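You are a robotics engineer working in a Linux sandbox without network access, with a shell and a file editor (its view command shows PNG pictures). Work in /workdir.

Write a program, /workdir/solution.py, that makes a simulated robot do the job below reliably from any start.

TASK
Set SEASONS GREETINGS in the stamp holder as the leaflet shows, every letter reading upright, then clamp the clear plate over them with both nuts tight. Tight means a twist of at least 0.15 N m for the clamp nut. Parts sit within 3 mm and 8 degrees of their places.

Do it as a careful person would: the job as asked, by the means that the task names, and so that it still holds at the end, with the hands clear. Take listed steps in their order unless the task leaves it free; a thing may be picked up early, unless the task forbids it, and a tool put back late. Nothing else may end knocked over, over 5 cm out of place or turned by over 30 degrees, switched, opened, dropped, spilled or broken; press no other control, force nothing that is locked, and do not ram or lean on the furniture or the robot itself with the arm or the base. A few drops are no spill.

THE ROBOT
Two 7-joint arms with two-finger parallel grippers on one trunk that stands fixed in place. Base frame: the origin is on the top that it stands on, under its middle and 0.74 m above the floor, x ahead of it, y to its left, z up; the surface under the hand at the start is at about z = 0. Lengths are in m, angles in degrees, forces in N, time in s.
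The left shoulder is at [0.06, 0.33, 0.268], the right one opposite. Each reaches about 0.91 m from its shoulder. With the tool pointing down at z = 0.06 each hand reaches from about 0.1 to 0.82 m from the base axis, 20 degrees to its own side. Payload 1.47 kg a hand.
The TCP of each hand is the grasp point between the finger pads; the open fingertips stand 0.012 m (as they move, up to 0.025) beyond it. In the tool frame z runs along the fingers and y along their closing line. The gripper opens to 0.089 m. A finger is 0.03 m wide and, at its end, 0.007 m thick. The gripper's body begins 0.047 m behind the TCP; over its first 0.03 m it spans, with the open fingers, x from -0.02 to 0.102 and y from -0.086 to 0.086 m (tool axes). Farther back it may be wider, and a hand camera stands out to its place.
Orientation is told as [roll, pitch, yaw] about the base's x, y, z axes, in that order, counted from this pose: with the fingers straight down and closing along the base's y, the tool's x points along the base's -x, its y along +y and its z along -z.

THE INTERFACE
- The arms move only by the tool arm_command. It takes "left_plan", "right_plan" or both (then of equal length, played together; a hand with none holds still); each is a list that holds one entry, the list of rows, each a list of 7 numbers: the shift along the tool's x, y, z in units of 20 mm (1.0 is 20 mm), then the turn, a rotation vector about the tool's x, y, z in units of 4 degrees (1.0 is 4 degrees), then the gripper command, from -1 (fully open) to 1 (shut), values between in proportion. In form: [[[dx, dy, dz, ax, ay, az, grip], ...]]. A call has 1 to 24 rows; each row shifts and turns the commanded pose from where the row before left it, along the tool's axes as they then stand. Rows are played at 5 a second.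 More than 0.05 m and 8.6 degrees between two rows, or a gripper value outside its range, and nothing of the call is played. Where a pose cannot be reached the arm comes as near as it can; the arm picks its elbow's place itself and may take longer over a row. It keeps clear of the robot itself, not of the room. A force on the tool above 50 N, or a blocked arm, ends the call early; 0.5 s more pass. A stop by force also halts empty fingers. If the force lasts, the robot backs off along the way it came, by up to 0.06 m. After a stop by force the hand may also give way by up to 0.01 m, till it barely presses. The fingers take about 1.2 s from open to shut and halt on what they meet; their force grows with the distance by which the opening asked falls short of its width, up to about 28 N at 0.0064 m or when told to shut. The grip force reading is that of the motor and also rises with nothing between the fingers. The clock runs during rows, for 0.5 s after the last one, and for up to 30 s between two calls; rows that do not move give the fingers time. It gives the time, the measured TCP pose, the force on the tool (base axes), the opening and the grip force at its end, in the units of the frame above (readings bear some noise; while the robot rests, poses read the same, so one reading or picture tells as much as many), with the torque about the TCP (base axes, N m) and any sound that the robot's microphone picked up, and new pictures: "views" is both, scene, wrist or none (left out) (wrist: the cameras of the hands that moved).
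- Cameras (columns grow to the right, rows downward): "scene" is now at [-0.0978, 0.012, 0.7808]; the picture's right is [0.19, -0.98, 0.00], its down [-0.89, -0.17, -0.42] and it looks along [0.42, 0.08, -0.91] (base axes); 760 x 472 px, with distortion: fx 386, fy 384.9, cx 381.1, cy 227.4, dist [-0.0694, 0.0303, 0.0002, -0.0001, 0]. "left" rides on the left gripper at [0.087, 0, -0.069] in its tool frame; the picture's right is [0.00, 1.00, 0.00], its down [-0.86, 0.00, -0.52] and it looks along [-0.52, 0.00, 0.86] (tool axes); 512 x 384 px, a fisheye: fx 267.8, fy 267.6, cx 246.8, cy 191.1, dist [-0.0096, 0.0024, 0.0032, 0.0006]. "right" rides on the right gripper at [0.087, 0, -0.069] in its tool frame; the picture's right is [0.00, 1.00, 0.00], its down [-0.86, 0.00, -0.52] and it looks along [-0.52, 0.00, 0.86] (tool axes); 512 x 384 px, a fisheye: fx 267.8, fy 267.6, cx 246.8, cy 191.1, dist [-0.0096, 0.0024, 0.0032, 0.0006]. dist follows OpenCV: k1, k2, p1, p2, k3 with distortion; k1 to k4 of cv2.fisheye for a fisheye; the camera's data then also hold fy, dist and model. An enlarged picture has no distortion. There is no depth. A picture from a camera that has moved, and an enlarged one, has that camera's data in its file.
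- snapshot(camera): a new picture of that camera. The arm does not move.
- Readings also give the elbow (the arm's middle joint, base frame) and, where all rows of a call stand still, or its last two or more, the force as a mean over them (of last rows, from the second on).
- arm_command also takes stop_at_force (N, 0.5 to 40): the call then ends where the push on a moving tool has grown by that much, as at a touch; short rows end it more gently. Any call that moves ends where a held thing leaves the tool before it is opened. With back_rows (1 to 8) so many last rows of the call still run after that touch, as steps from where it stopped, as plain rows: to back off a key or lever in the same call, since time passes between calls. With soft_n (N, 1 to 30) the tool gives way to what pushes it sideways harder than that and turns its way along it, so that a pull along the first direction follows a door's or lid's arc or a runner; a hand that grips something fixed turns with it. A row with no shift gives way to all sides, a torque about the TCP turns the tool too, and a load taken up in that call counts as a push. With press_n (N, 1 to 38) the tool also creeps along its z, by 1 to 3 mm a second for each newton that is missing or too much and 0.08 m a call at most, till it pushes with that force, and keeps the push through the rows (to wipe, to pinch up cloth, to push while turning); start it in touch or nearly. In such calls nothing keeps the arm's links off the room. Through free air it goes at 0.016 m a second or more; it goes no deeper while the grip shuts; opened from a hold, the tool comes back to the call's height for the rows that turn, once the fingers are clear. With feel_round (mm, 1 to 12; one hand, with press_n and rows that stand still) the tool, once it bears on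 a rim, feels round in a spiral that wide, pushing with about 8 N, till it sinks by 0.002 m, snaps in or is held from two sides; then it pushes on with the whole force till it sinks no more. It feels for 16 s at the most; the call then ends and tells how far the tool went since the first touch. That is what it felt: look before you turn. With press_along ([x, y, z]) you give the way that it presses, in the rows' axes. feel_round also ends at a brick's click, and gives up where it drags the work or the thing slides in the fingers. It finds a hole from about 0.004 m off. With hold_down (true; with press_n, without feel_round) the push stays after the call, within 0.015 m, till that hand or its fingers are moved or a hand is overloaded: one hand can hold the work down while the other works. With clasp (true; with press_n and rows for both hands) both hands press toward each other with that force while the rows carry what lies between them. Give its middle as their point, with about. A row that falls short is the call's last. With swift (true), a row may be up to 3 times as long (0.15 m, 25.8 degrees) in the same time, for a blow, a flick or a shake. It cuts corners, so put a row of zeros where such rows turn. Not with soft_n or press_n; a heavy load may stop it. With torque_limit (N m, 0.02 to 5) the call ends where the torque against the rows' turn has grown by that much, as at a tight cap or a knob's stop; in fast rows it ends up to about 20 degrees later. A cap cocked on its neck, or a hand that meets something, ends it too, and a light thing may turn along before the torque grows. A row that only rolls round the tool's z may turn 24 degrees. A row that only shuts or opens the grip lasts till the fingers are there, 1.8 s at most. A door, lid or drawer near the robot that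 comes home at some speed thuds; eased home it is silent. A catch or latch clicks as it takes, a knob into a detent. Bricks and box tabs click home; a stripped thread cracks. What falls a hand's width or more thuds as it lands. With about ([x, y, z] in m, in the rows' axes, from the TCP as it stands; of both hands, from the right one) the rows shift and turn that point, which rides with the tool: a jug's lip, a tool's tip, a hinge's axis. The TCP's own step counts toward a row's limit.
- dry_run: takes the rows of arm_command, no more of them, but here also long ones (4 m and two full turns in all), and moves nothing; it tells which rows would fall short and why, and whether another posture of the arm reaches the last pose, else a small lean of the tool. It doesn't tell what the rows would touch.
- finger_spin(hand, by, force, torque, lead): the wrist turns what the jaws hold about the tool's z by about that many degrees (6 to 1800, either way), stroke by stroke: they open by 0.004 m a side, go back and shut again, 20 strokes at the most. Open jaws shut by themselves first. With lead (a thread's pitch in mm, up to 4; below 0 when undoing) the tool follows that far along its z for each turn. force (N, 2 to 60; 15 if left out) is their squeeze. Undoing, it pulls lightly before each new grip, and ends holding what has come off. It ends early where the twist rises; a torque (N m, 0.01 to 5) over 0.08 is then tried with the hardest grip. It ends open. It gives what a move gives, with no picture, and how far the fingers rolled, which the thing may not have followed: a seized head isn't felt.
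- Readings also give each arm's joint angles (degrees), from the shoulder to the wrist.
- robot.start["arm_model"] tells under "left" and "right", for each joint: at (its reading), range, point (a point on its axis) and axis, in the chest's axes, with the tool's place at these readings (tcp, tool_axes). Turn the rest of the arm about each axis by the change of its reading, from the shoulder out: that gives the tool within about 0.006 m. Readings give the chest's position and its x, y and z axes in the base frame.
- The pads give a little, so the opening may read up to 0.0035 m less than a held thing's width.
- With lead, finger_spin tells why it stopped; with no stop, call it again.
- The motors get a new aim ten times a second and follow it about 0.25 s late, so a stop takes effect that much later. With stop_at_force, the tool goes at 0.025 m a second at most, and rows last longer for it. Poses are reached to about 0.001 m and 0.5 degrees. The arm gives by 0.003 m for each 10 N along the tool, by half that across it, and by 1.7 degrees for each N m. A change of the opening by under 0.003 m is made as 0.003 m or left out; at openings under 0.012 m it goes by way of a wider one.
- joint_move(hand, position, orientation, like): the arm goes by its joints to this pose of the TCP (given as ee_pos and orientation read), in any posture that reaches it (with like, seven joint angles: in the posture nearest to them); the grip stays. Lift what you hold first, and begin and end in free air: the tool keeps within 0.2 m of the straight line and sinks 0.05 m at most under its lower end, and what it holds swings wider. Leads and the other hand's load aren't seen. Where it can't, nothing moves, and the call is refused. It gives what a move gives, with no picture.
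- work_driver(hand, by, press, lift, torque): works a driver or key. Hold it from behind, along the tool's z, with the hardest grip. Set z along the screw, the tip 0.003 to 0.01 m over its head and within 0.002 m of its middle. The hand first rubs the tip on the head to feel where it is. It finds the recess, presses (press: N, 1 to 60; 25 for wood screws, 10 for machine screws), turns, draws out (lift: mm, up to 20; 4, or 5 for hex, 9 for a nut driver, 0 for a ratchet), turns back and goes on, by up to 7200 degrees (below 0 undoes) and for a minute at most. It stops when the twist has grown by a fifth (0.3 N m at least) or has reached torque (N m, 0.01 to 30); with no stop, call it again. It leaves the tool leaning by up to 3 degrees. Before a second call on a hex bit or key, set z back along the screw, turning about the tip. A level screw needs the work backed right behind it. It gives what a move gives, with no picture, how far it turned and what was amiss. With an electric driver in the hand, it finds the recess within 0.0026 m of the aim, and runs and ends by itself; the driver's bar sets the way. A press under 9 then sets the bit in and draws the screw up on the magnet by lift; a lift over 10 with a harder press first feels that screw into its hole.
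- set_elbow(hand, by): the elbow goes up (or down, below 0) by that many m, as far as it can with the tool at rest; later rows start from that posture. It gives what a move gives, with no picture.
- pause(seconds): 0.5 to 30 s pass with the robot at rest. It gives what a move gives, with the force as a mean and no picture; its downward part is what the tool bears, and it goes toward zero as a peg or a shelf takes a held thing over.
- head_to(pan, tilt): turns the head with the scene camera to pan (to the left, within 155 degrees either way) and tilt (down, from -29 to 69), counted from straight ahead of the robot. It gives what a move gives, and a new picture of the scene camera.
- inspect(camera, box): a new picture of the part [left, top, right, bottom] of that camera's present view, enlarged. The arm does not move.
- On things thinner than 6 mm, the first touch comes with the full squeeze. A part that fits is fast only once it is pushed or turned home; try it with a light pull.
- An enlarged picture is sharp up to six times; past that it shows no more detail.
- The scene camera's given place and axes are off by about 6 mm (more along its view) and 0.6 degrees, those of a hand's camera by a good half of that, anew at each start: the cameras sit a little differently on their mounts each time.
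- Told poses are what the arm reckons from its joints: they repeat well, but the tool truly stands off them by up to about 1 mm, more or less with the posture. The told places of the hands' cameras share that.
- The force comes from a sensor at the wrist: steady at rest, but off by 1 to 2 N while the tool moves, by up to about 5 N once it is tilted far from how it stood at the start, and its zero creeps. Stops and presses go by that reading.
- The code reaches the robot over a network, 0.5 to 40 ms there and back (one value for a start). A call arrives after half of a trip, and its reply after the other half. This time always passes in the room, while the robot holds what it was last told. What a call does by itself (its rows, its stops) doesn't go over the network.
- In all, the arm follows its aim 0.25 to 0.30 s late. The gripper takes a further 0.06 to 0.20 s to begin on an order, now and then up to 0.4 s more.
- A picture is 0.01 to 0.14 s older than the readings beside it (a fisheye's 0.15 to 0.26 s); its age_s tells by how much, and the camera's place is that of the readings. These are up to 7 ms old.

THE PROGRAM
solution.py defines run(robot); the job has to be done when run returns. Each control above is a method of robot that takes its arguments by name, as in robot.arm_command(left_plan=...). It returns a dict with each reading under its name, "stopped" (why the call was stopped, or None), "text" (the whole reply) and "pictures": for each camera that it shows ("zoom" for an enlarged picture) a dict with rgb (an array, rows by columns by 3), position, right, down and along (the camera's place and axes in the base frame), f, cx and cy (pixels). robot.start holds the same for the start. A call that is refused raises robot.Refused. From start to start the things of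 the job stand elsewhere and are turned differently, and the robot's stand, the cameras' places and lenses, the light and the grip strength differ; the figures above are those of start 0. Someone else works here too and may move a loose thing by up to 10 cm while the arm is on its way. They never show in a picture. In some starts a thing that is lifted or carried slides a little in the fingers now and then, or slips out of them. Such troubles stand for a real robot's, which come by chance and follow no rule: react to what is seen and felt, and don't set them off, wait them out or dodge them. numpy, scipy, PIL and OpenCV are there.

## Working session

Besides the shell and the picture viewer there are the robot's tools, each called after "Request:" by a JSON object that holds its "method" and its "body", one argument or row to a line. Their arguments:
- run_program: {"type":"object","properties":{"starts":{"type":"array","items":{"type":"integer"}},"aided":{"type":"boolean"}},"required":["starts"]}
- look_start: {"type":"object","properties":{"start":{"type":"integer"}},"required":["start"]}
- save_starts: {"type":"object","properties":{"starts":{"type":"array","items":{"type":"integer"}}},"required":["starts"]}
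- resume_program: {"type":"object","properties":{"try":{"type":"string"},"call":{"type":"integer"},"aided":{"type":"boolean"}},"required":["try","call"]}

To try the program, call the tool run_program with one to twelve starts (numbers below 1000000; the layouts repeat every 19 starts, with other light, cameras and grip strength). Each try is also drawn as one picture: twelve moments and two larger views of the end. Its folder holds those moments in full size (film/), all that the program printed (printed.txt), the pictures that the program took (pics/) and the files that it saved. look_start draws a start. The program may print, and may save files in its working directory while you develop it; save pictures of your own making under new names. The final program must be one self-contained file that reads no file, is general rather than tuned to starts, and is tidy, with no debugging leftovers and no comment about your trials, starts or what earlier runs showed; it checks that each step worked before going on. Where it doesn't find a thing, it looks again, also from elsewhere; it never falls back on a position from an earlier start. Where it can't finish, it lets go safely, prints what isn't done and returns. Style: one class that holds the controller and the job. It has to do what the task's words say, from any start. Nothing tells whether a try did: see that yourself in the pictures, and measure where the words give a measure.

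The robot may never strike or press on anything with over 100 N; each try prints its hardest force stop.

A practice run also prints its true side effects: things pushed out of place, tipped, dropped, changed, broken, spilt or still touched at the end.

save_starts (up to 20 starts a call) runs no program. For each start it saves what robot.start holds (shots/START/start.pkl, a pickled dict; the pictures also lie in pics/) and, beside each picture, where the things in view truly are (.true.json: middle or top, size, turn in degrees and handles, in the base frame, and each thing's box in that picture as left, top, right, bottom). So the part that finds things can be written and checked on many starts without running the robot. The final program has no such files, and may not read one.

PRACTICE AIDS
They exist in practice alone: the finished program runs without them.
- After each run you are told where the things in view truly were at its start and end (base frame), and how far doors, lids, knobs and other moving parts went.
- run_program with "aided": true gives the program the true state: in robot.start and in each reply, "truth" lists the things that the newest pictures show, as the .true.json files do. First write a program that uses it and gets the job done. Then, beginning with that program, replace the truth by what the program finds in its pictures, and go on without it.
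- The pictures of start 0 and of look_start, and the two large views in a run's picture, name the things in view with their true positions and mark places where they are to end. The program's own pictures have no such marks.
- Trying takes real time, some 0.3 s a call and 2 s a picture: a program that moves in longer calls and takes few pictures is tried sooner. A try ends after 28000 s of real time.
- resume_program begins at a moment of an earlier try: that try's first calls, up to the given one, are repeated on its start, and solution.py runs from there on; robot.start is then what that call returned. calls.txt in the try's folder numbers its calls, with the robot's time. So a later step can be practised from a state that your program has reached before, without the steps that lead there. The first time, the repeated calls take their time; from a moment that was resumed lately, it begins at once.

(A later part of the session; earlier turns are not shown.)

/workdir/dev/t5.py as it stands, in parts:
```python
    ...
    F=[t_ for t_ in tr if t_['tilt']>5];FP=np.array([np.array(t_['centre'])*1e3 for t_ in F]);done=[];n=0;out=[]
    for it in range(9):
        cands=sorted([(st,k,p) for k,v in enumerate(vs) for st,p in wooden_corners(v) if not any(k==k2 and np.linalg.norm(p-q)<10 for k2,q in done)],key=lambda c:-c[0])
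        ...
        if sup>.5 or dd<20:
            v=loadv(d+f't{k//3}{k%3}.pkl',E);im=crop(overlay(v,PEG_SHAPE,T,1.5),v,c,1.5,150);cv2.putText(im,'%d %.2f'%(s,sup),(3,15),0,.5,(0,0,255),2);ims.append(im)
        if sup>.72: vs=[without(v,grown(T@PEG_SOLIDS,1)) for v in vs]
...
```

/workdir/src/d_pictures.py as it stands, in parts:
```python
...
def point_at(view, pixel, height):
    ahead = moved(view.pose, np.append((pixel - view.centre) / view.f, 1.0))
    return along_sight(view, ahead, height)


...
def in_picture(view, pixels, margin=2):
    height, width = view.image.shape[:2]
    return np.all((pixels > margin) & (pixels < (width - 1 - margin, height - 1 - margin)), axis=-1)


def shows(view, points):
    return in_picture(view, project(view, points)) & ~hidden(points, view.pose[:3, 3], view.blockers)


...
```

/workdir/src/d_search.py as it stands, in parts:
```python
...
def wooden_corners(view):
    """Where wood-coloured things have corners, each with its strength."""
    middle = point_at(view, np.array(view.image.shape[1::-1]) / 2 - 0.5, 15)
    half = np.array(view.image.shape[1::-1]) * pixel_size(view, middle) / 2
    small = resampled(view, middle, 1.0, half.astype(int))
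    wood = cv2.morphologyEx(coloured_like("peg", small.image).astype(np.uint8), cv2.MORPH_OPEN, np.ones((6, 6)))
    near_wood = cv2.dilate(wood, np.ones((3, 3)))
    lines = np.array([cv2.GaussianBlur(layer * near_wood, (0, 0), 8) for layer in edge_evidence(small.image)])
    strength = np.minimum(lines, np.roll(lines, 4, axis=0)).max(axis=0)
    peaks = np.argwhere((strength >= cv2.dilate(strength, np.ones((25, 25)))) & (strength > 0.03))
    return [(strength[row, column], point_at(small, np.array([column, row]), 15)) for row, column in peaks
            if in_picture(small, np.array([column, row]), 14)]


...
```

View /workdir/scratch/a.png

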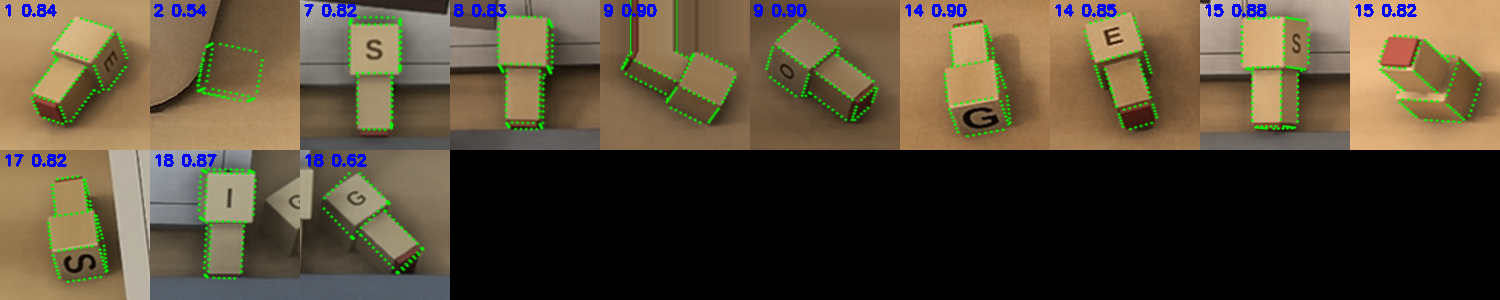

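```bash
cd /workdir; python3 - <<'E'
s=open('src/d_search.py').read()
s=s.replace('''    return [(strength[row, column], point_at(small, np.array([column, row]), 15)) for row, column in peaks
            if in_picture(small, np.array([column, row]), 14)]
''','''    found = [(strength[row, column], point_at(small, np.array([column, row]), 15)) for row, column in peaks
             if in_picture(small, np.array([column, row]), 14)]
    return [(strength, point) for strength, point in found if shows(view, point[None])[0]]
''')
open('src/d_search.py','w').write(s)
E
sed -i 's/range(9)/range(7)/; s/PEG_SHAPE,T,1.5),v,c,1.5,150/PEG_SHAPE,T,2),v,c,2,190/; s/a.png.,10)/a.png'"'"',8)/' dev/t5.py; python3 dev/t5.py 1 2 5 7 8 9 14 15 17 18 | grep -v pegs
```

```text
    [90, 90] 0.84*93 0.11 0.87*92 0.15 0.15 0.18 0.42 0.9
    [90, 90] 0.54 0.55 0.85*85 0.41 0.27 0.47 0.86*92 1.4
    [180] 0.35 0.86*179 0.21 0.36 0.44 0.30 0.43 1.1
    [51] 0.82*45 0.39 0.41 0.17 0.29 0.27 0.34 1.0
    [60, 90] 0.83*62 0.45 0.21 0.85*88 0.44 0.18 0.23 1.1
    [90, 90, 90] 0.90*89 0.90*88 0.86*88 0.19 0.19 0.37 0.20 1.0
    [90, 90] 0.90*85 0.85*90 0.53 0.63 0.50 0.47 0.66 1.2
    [180, 54] 0.88*55 0.82*179 0.39 0.38 0.34 0.20 0.28 0.9
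    [90] 0.82*90 0.25 0.34 0.42 0.48 0.57 0.43 0.9
    [45, 90] 0.87*46 0.62*73 0.15 0.19 0.05 0.17 0.35 0.9
```

View /workdir/scratch/a.png

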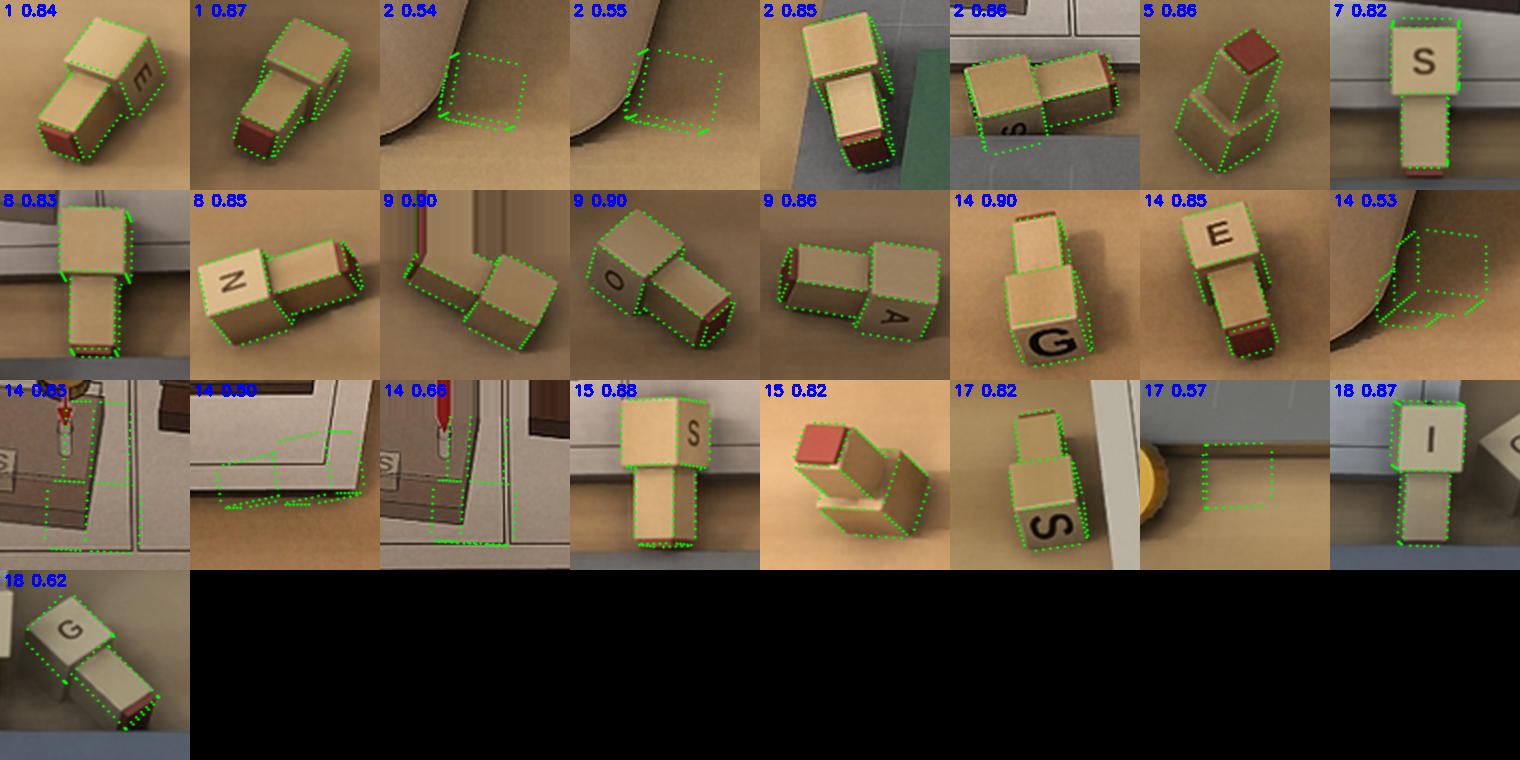

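```bash
cd /workdir; ls -la . src dev; wc -l src/*
```

```text
.:
total 48
drwxr-xr-x  9 agent agent 4096 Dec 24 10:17 .
drwxr-xr-x 22 root  root  4096 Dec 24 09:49 ..
drwxr-xr-x  2 agent agent 4096 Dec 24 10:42 dev
drwxr-xr-x  2 agent agent 4096 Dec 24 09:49 pics
drwxr-xr-x 17 agent agent 4096 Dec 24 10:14 runs
drwxr-xr-x  2 agent agent 4096 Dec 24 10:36 scratch
drwxr-xr-x 21 agent agent 4096 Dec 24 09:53 shots
-rw-r--r--  1 agent agent 7300 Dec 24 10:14 solution.py
drwxr-xr-x  2 agent agent 4096 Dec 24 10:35 src
drwxr-xr-x  3 agent agent 4096 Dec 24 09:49 start0

dev:
total 144
drwxr-xr-x 2 agent agent  4096 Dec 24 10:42 .
drwxr-xr-x 9 agent agent  4096 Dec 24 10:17 ..
-rw-r--r-- 1 agent agent  5884 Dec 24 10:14 base0.py
-rw-r--r-- 1 agent agent  3835 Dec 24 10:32 dv.py
-rw-r--r-- 1 agent agent  3727 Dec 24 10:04 fit0.py
-rw-r--r-- 1 agent agent  1128 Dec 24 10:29 glyphs.py
-rw-r--r-- 1 agent agent  1067 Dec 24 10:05 kin0.py
-rw-r--r-- 1 agent agent  1725 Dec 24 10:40 ld.py
-rw-r--r-- 1 agent agent  1776 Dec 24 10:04 m1.py
-rw-r--r-- 1 agent agent  1907 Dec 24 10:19 m10.py
-rw-r--r-- 1 agent agent   676 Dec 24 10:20 m11.py
-rw-r--r-- 1 agent agent  1945 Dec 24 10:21 m12.py
-rw-r--r-- 1 agent agent  1695 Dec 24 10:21 m13.py
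-rw-r--r-- 1 agent agent  1099 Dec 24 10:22 m14.py
-rw-r--r-- 1 agent agent  2066 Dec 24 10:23 m15.py
-rw-r--r-- 1 agent agent  1948 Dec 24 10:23 m16.py
-rw-r--r-- 1 agent agent  2091 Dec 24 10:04 m2.py
-rw-r--r-- 1 agent agent  1131 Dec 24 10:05 m3.py
-rw-r--r-- 1 agent agent  1304 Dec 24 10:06 m4.py
-rw-r--r-- 1 agent agent  1261 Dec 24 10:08 m5.py
-rw-r--r-- 1 agent agent   689 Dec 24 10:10 m6.py
-rw-r--r-- 1 agent agent   708 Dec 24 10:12 m7.py
-rw-r--r-- 1 agent agent  1072 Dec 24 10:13 m8.py
-rw-r--r-- 1 agent agent  1943 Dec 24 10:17 m9.py
-rw-r--r-- 1 agent agent   731 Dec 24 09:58 mont.py
-rw-r--r-- 1 agent agent 12337 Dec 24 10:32 old_geometry.py
-rw-r--r-- 1 agent agent  1013 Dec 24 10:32 t1.py
-rw-r--r-- 1 agent agent   620 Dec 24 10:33 t2.py
-rw-r--r-- 1 agent agent  1877 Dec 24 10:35 t3.py
-rw-r--r-- 1 agent agent  1509 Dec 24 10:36 t4.py
-rw-r--r-- 1 agent agent  1788 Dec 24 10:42 t5.py
-rw-r--r-- 1 agent agent   252 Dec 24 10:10 truth.py

src:
total 52
drwxr-xr-x 2 agent agent  4096 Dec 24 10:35 .
drwxr-xr-x 9 agent agent  4096 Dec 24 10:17 ..
-rw-r--r-- 1 agent agent   697 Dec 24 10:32 a_head.py
-rw-r--r-- 1 agent agent  7884 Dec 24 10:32 b_geometry.py
-rw-r--r-- 1 agent agent  7891 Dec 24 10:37 c_things.py
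-rw-r--r-- 1 agent agent  7828 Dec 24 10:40 d_pictures.py
-rw-r--r-- 1 agent agent 11536 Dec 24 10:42 d_search.py
-rw-r--r-- 1 agent agent  3589 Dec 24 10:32 e_arm.py
   20 src/a_head.py
  192 src/b_geometry.py
  126 src/c_things.py
  154 src/d_pictures.py
  224 src/d_search.py
   64 src/e_arm.py
  780 total
```

```bash
cd /workdir; cat src/a_head.py src/b_geometry.py src/c_things.py
```

```text
"""Set SEASONS GREETINGS in the stamp holder and clamp the clear plate over the letters.

The head camera finds the holder and the loose parts.  Every part is then measured from close by
with a hand camera: before it is gripped, while it is held, and after it is let go.  A part that
can't go to its place as it lies is first set down upright on a free spot.

Lengths are in mm and angles in degrees.  A pose is a 4 x 4 matrix in the robot's base frame.
"""

import itertools
import math
from types import SimpleNamespace

import cv2
import numpy as np
from numpy.lib.stride_tricks import sliding_window_view
from scipy.optimize import least_squares
from scipy.spatial.transform import Rotation


# ------------------------------------------------------------------------------------ geometry

def frame(position=(0, 0, 0), turn=(0, 0, 0)):
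    """A pose from a position and a rotation vector."""
    pose = np.eye(4)
    pose[:3, :3] = cv2.Rodrigues(np.radians(np.asarray(turn, float)))[0]
    pose[:3, 3] = position
    return pose


def inverse(pose):
    return np.linalg.inv(pose)


def moved(pose, points):
    return np.asarray(points, float) @ pose[:3, :3].T + pose[:3, 3]


def placed(pose, position):
    """The pose's axes at another position."""
    result = pose.copy()
    result[..., :3, 3] = position
    return result


def raised(pose, height):
    return frame((0, 0, height)) @ pose


def unit(vectors):
    return vectors / (np.linalg.norm(vectors, axis=-1, keepdims=True) + 1e-12)


def rotation_vector(pose):
    return np.degrees(Rotation.from_matrix(pose[..., :3, :3]).as_rotvec())


def distance(first, second):
    return np.linalg.norm(first[..., :3, 3] - second[..., :3, 3], axis=-1)


def angle(first, second):
    """The angle between the axes of two poses."""
    cosine = (np.sum(first[..., :3, :3] * second[..., :3, :3], axis=(-2, -1)) - 1) / 2
    return np.degrees(np.arccos(np.clip(cosine, -1, 1)))


def tilt(pose):
    """The angle of a pose's z from straight up."""
    return np.degrees(np.arccos(np.clip(pose[..., 2, 2], -1, 1)))


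def heading(pose):
    return math.degrees(math.atan2(pose[1, 0] - pose[0, 1], pose[0, 0] + pose[1, 1]))


def between(first, second, share):
    """The pose that lies this share of the straight way from first to second."""
    turned = first @ frame(turn=share * rotation_vector(inverse(first) @ second))
    return placed(turned, (1 - share) * first[:3, 3] + share * second[:3, 3])


def leanings(step, most):
    """Turns that lean z evenly to all sides, by up to that much."""
    turns = []
    for lean in np.arange(0, most + 1, step):
        count = max(1, round(360 * math.sin(math.radians(lean)) / step))
        turns += [frame(turn=(0, 0, way * 360 / count)) @ frame(turn=(lean, 0, 0))
                  for way in range(count)]
    return turns


def boxes(*ranges):
    """Solids from their x, y and z ranges, each as the map that takes the cube from -1 to 1 to it."""
    low, high = np.asarray(ranges, float).reshape(-1, 3, 2).transpose(2, 0, 1)
    return np.array([frame((a + b) / 2) @ np.diag([*np.abs(b - a) / 2, 1])
                     for a, b in zip(low, high)])


def grown(solids, margin):
    result = solids.copy()
    result[..., :3, :3] *= 1 + margin / np.linalg.norm(solids[..., :3, :3], axis=-2, keepdims=True)
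    return result


def gaps(first, second):
    """How far pairs of boxes are apart along their best separating axis; below 0 they overlap."""
    edges = np.concatenate([first[:, :3, :3], second[:, :3, :3]], axis=2)
    ways = unit(edges.transpose(0, 2, 1))
    crossed = np.cross(ways[:, :3, None], ways[:, None, 3:]).reshape(-1, 9, 3)
    axes = np.concatenate([ways, unit(crossed + 1e-6 * ways[:, :1])], axis=1)
    apart = np.abs(axes @ (first - second)[:, :3, 3:])[..., 0]
    return (apart - np.abs(axes @ edges).sum(axis=2)).max(axis=1)


def clearance(groups, fixed, most):
    """For each group of boxes, its least gap to the fixed boxes, counted up to a limit."""
    halves = np.linalg.norm(fixed[:, :3, :3], axis=1)
    radii = np.linalg.norm(groups[..., :3, :3], axis=(-2, -1))
    result = np.full(len(groups), float(most))
    for solid, half in zip(fixed, halves):
        outside = np.abs((groups[..., :3, 3] - solid[:3, 3]) @ (solid[:3, :3] / half)) - half
        group, member = np.nonzero(np.linalg.norm(np.maximum(outside, 0), axis=2) - radii < most)
        if len(group):
            near = groups[group, member]
            np.minimum.at(result, group, gaps(near, np.broadcast_to(solid, near.shape)))
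    return result


def hidden(points, eye, solids):
    """Which of the points does one of the boxes hide from the eye?"""
    if not len(solids):
        return np.zeros(len(points), bool)
    to_cube = inverse(solids)
    start = to_cube[:, :3, :3] @ points.T + to_cube[:, :3, 3:]
    ray = to_cube[:, :3, :3] @ (eye - points).T + 1e-12
    near, far = (-1 - start) / ray, (1 - start) / ray
    enters, leaves = np.minimum(near, far).max(axis=1), np.maximum(near, far).min(axis=1)
    return ((enters < leaves) & (leaves > 0) & (enters < 1)).any(axis=0)


# -------------------------------------------------------------------------------------- shapes
# A shape is a table of edge samples and the boxes that may hide them.  Each row holds a point, the
# edge's direction, the normals of the two faces that meet there, the radius that it is rounded
# by, and 1 if it shows only as an outline.

def edge_rows(start, end, spacing, first=(0, 0, 1), second=(0, 0, 1), radius=0.0, smooth=0):
    start, end = np.asarray(start, float), np.asarray(end, float)
    count = max(1, round(np.linalg.norm(end - start) / spacing))
    shares = (np.arange(count)[:, None] + 1.0) / (count + 1)
    rest = [*unit(end - start), *first, *second, radius, smooth]
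    return np.hstack([start + shares * (end - start), np.tile(rest, (count, 1))])


def loop_edges(corners, height, spacing):
    """A closed line that is drawn on a level face."""
    corners = [(x, y, height) for x, y in corners]
    return np.vstack([edge_rows(a, b, spacing) for a, b in zip(corners, corners[1:] + corners[:1])])


def square_edges(x, y, half_x, half_y, height, spacing):
    corners = [(x + i * half_x, y + j * half_y) for i, j in ((-1, -1), (1, -1), (1, 1), (-1, 1))]
    return loop_edges(corners, height, spacing)


def box_edges(solid, spacing, radius=0.0, smooth=0):
    inner = np.diag(solid)[:3] - radius
    axes, rows = np.eye(3), []
    for along, i, j in itertools.product(range(3), (-1, 1), (-1, 1)):
        first, second = i * axes[(along + 1) % 3], j * axes[(along + 2) % 3]
        centre, reach = solid[:3, 3] + (first + second) * inner, axes[along] * inner
        rows.append(edge_rows(centre - reach, centre + reach, spacing, first, second, radius, smooth))
    return np.vstack(rows)


def ring_edges(centre, radius, count, facing=1, rim=False):
    """A circle on a face that looks up (1) or down (-1); a rim also borders a cylinder's side."""
    rows = []
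    for turn in np.arange(count) * 2 * np.pi / count:
        out = np.array([math.cos(turn), math.sin(turn), 0])
        rows.append([*(centre + radius * out), -out[1], out[0], 0, 0, 0, facing,
                     *(out if rim else (0, 0, facing)), 0, 0])
    return np.array(rows)


def side_edges(foot, radius, height, spacing, count=36):
    """The outline of an upright cylinder."""
    step, rows = np.pi / count, []
    for turn in np.arange(count) * 2 * step:
        first, out, second = (np.array([math.cos(t), math.sin(t), 0])
                              for t in (turn - step, turn, turn + step))
        start = np.asarray(foot) + radius * out
        rows.append(edge_rows(start, start + (0, 0, height), spacing, first, second, smooth=1))
    return np.vstack(rows)


def seen_edges(shape, pose, eye):
    """The points and directions, in the shape's frame, of the edges that show from an eye."""
    edges, solids = shape
    eye = (eye - pose[:3, 3]) @ pose[:3, :3]
    sight = unit(eye - edges[:, :3])
    first, second = (np.sum(edges[:, k:k + 3] * sight, axis=1) > 0 for k in (6, 9))
    shown = (first != second) | (first & (edges[:, 13] == 0))
    edges, sight, outline = edges[shown], sight[shown], (first != second)[shown]
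    corner = unit(edges[:, 6:9] + edges[:, 9:12])
    across = unit(np.cross(edges[:, 3:6], sight))
    across *= np.sign(np.sum(across * corner, axis=1))[:, None]
    points = edges[:, :3] + edges[:, 12:13] * np.where(outline[:, None], across, corner)
    shown = ~hidden(points, eye, solids)
    return points[shown], edges[shown, 3:6]


# ---------------------------------------------------------------------------------- the things

# The letters' outlines in tenths of a mm, to the right and up from the middle of a peg's face.
OUTLINES = {
    "A": "-13,51 -49,-51 -29,-51 -19,-25 19,-25 29,-51 49,-51 13,51; 0,35 14,-9 -14,-9",
    "E": "-40,51 -40,-51 43,-51 43,-35 -19,-35 -19,-8 36,-8 36,8 -19,8 -19,35 40,35 40,51",
    "G": "20,51 -7,53 -22,48 -39,36 -49,10 -49,-9 -38,-36 -20,-50 -3,-53 21,-52 51,-35 51,2 7,2 "
         "7,-13 32,-13 32,-29 9,-37 -7,-36 -25,-19 -28,-5 -27,13 -14,32 11,36 30,21 49,27 37,44",
    "I": "-11,51 -11,-51 11,-51 11,51",
    "N": "-43,51 -43,-51 -24,-51 -24,27 18,-51 43,-51 43,51 24,51 24,-27 -18,51",
    "O": "0,53 -22,49 -41,35 -51,10 -51,-10 -41,-35 -22,-49 0,-53 22,-49 41,-35 51,-10 51,10 41,35 "
         "22,49; -9,36 9,36 25,23 30,0 25,-23 9,-36 -9,-36 -25,-23 -30,0 -25,23",
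    "R": "-44,51 -44,-51 -23,-51 -23,-12 3,-12 27,-51 50,-51 23,-8 35,-2 44,12 44,29 33,46 17,51; "
         "-23,35 8,35 22,28 23,14 10,4 -23,4",
    "S": "-24,49 -40,34 -41,20 -33,4 -23,-1 18,-12 23,-20 22,-30 13,-36 -7,-37 -18,-33 -26,-23 "
         "-45,-26 -33,-46 -13,-53 12,-53 33,-46 43,-29 43,-15 39,-6 24,5 -15,16 -20,21 -20,29 "
         "-11,37 4,38 16,33 21,24 40,27 34,43 15,52 -7,53",
    "T": "-43,51 -43,35 -11,35 -11,-51 11,-51 11,35 43,35 43,51",
}
GLYPHS = {letter: [np.array([pair.split(",") for pair in loop.split()], float)[:, ::-1] * (0.1, -0.1)
                   for loop in text.split(";")] for letter, text in OUTLINES.items()}

# The jig's frame lies on the table under the holder's middle, with x away from the robot.
MAT_TOP, HOLDER_TOP = 10, 32.3
SOCKETS = [(letter, x, 10 * (len(word) - 1) - 20 * index)
           for word, x in (("SEASONS", 21), ("GREETINGS", -21)) for index, letter in enumerate(word)]
STUDS, STUD_TOP = (110, -110), 62.5
RACK_HOLES = [(x, side * y) for x in (-45, 10, 65) for y in (177, 225, 273) for side in (1, -1)][:-2]
JIG_SOLIDS = boxes(
    (-700, 400, -700, 900, -50, 0),                                         # table
    (-160, 120, -320, 320, 0, MAT_TOP),                                     # mat
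    (-42, 42, -129, 129, 0, HOLDER_TOP),                                    # holder
    *[(-3, 3, y - 3, y + 3, 0, STUD_TOP) for y in STUDS],
    *[(-58, 78, side * 161, side * 288, 0, HOLDER_TOP) for side in (1, -1)],  # racks
    *[(-136, -84, side * 75, side * 83, 0, 16) for side in (1, -1)])        # rails
ROOM_SOLIDS = boxes(
    (350, 400, -700, 900, 0, 1200),                                         # back wall
    (-700, 400, -640, -590, 0, 1200),                                       # right wall
    (30, 350, 500, 900, 0, 120))                                            # tub
HOLDER_SHAPE = (np.vstack([square_edges(x, y, 5.75, 5.75, HOLDER_TOP - 0.9, 4) for _, x, y in SOCKETS]
                          + [square_edges(0, 0, 37, 124, HOLDER_TOP, 6)]), ())

# The leaflet's frame lies in the middle of its lower edge, with z out of the page and x up it.
LEAFLET_LEAN = frame(turn=(0, -58, 0))
LEAFLET_SOLIDS = boxes((-30, 300, -215, 215, -170, 0))
LEAFLET_SHAPE = (square_edges(150, 0, 150, 214, 0, 8), ())

# A peg's frame lies in the middle of its head, with z out of the letter and x up the letter.
# A nut's frame lies in its middle, and the plate's in the middle of its upper face.
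PEG_SOLIDS = boxes((-8, 8, -8, 8, -7.7, 8), (-5.45, 5.45, -5.45, 5.45, -26.2, -7))
PEG_SHAPE = (np.vstack([box_edges(PEG_SOLIDS[0], 2, 0.6), box_edges(PEG_SOLIDS[1], 2, 0.3)]),
             grown(PEG_SOLIDS, -0.35))
LETTER_SHAPES = {letter: (np.vstack([PEG_SHAPE[0]] + [loop_edges(loop, 8, 1.5) for loop in loops]),
                          PEG_SHAPE[1]) for letter, loops in GLYPHS.items()}
NUT_SOLIDS = boxes((-12.4, 12.4, -5, 5, -6, 6), (-5, 5, -12.4, 12.4, -6, 6), (-10, 10, -10, 10, -6, 6))
NUT_SHAPE = (np.vstack([ring_edges((0, 0, 6 * side), radius, count, side, rim) for side in (1, -1)
                        for radius, count, rim in ((11.8, 36, True), (3.3, 14, False))]
                       + [side_edges((0, 0, -5), 12.4, 10, 2)]), ())
PLATE_SOLIDS = boxes((-8, 8, -54, 54, 0, 25), (-31, 31, -124, 124, -3, 0))
PLATE_SHAPE = (np.vstack([box_edges(PLATE_SOLIDS[0], 3, 1.5, smooth=1), square_edges(0, 0, 31, 124, 0, 8)]
                         + [ring_edges((0, y, 0), 4.2, 14) for y in STUDS]), grown(PLATE_SOLIDS[:1], -0.8))


# ------------------------------------------------------------------------------------ the grip

HANDS = ("left", "right")
FINGERTIP, FINGER_HALF, WIDEST = 25.0, 15.0, 89.0
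TOOL_DOWN = frame(turn=(0, 180, 0))
HAND_CAMERA = frame((87, 0, -69), (0, -31.2, 0)) @ frame(turn=(0, 0, 90))
TRUNK_SOLIDS = boxes((-58, 58, -58, 58, 0, 65), (-95, 78, -32, 32, 0, 115), (-95, 20, -40, 40, 0, 800),
                     *[(60 - half, 60 + half, y - half, y + half, 0, top)
                       for y in (330, -330) for half, top in ((66, 20), (52, 330))])


def gripper_solids(width):
    """The fingers, their links, the body and the camera, in the tool's frame."""
    inner = width / 2
    fingers = [(-half, half, side * inner, side * (inner + thickness), back, front) for side in (1, -1)
               for half, thickness, back, front in ((15.5, 7, -16, FINGERTIP), (12, 13, -30, 17))]
    return boxes(*fingers, (-15, 15, -inner - 56, inner + 56, -75, -20), (-26, 26, -58, 58, -80, -44),
                 (-43, 43, -58, 58, -190, -75), (-62, -30, -30, 30, -126, -78),
                 (30, 114, -20, 20, -190, -62))


def grip_table(faces, leans, shifts, depths):
    """Ways to hold a part: the tool's pose on it, its width, the lean, and the share that the pads cover.

    Each face pair is told by a pose between them with y across, its distance, and its half sizes.
    """
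    rows = []
    ticks = np.array([(x, 0, z) for x in np.linspace(-0.9, 0.9, 7) for z in np.linspace(-0.9, 0.9, 7)])
    for (middle, width, half), lean in itertools.product(faces, leans):
        turn = frame(turn=(0, lean, 0)) @ TOOL_DOWN
        face = moved(inverse(turn), ticks * half)
        for shift, depth in itertools.product(shifts, depths):
            covered = np.mean((np.abs(face[:, 0] - shift) < FINGER_HALF - 1) & (face[:, 2] < depth - 0.5))
            if covered > 0.3:
                rows.append((middle @ turn @ frame((shift, 0, depth - FINGERTIP)), width, abs(lean),
                             covered - 0.01 * abs(shift) - 0.015 * max(depth - 4, 0)))
    poses, widths, leans, holds = map(np.array, zip(*rows))
    return SimpleNamespace(poses=poses, widths=widths, leans=leans, holds=holds)


ALL_ROUND = np.arange(-180, 180, 7.5)
PEG_FACES = [(frame(turn=(0, 0, way)), 16.0, (8, 0, 8)) for way in (0, 90, 180, 270)] + [
    (frame((0, 0, -9.5), (way, 0, 0)), 35.0, (5, 0, 5)) for way in (90, -90)]
NUT_FACES = [(frame(turn=(0, 0, way)), 24.5, (5, 0, 6)) for way in range(0, 360, 15)]
PLATE_FACES = [(frame((0, 0, 14), (0, 0, way)), 16.0, (30, 0, 11)) for way in (0, 180)]

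# What is known of each kind of part.  "foot" is the height of its frame when it stands upright, and
# "inside" holds points that have its own colour from any side.
KINDS = {
    "peg": SimpleNamespace(
        solids=PEG_SOLIDS, shape=PEG_SHAPE, foot=27.0,
        inside=np.array([(x, y, z) for x in (-3, 3) for y in (-3, 3) for z in (-4, -9, -14, -18, -22)]),
        grips=grip_table(PEG_FACES, ALL_ROUND, (-12, -9, -6, 0, 6, 9, 12), (0.5, 2, 4, 6, 9))),
    "nut": SimpleNamespace(
        solids=NUT_SOLIDS, shape=NUT_SHAPE, foot=6.0, inside=ring_edges((0, 0, 0), 9, 20)[:, :3],
        grips=grip_table(NUT_FACES, ALL_ROUND[12:37], (-11, -8, 0, 8, 11), (2, 4, 6.5))),
    "plate": SimpleNamespace(
        solids=PLATE_SOLIDS, shape=PLATE_SHAPE, foot=3.0,
        inside=np.array([(x, y, 15) for x in (-4, 4) for y in range(-48, 49, 6)]),
        grips=grip_table(PLATE_FACES, (0,), (-15,), (8,))),
}
```

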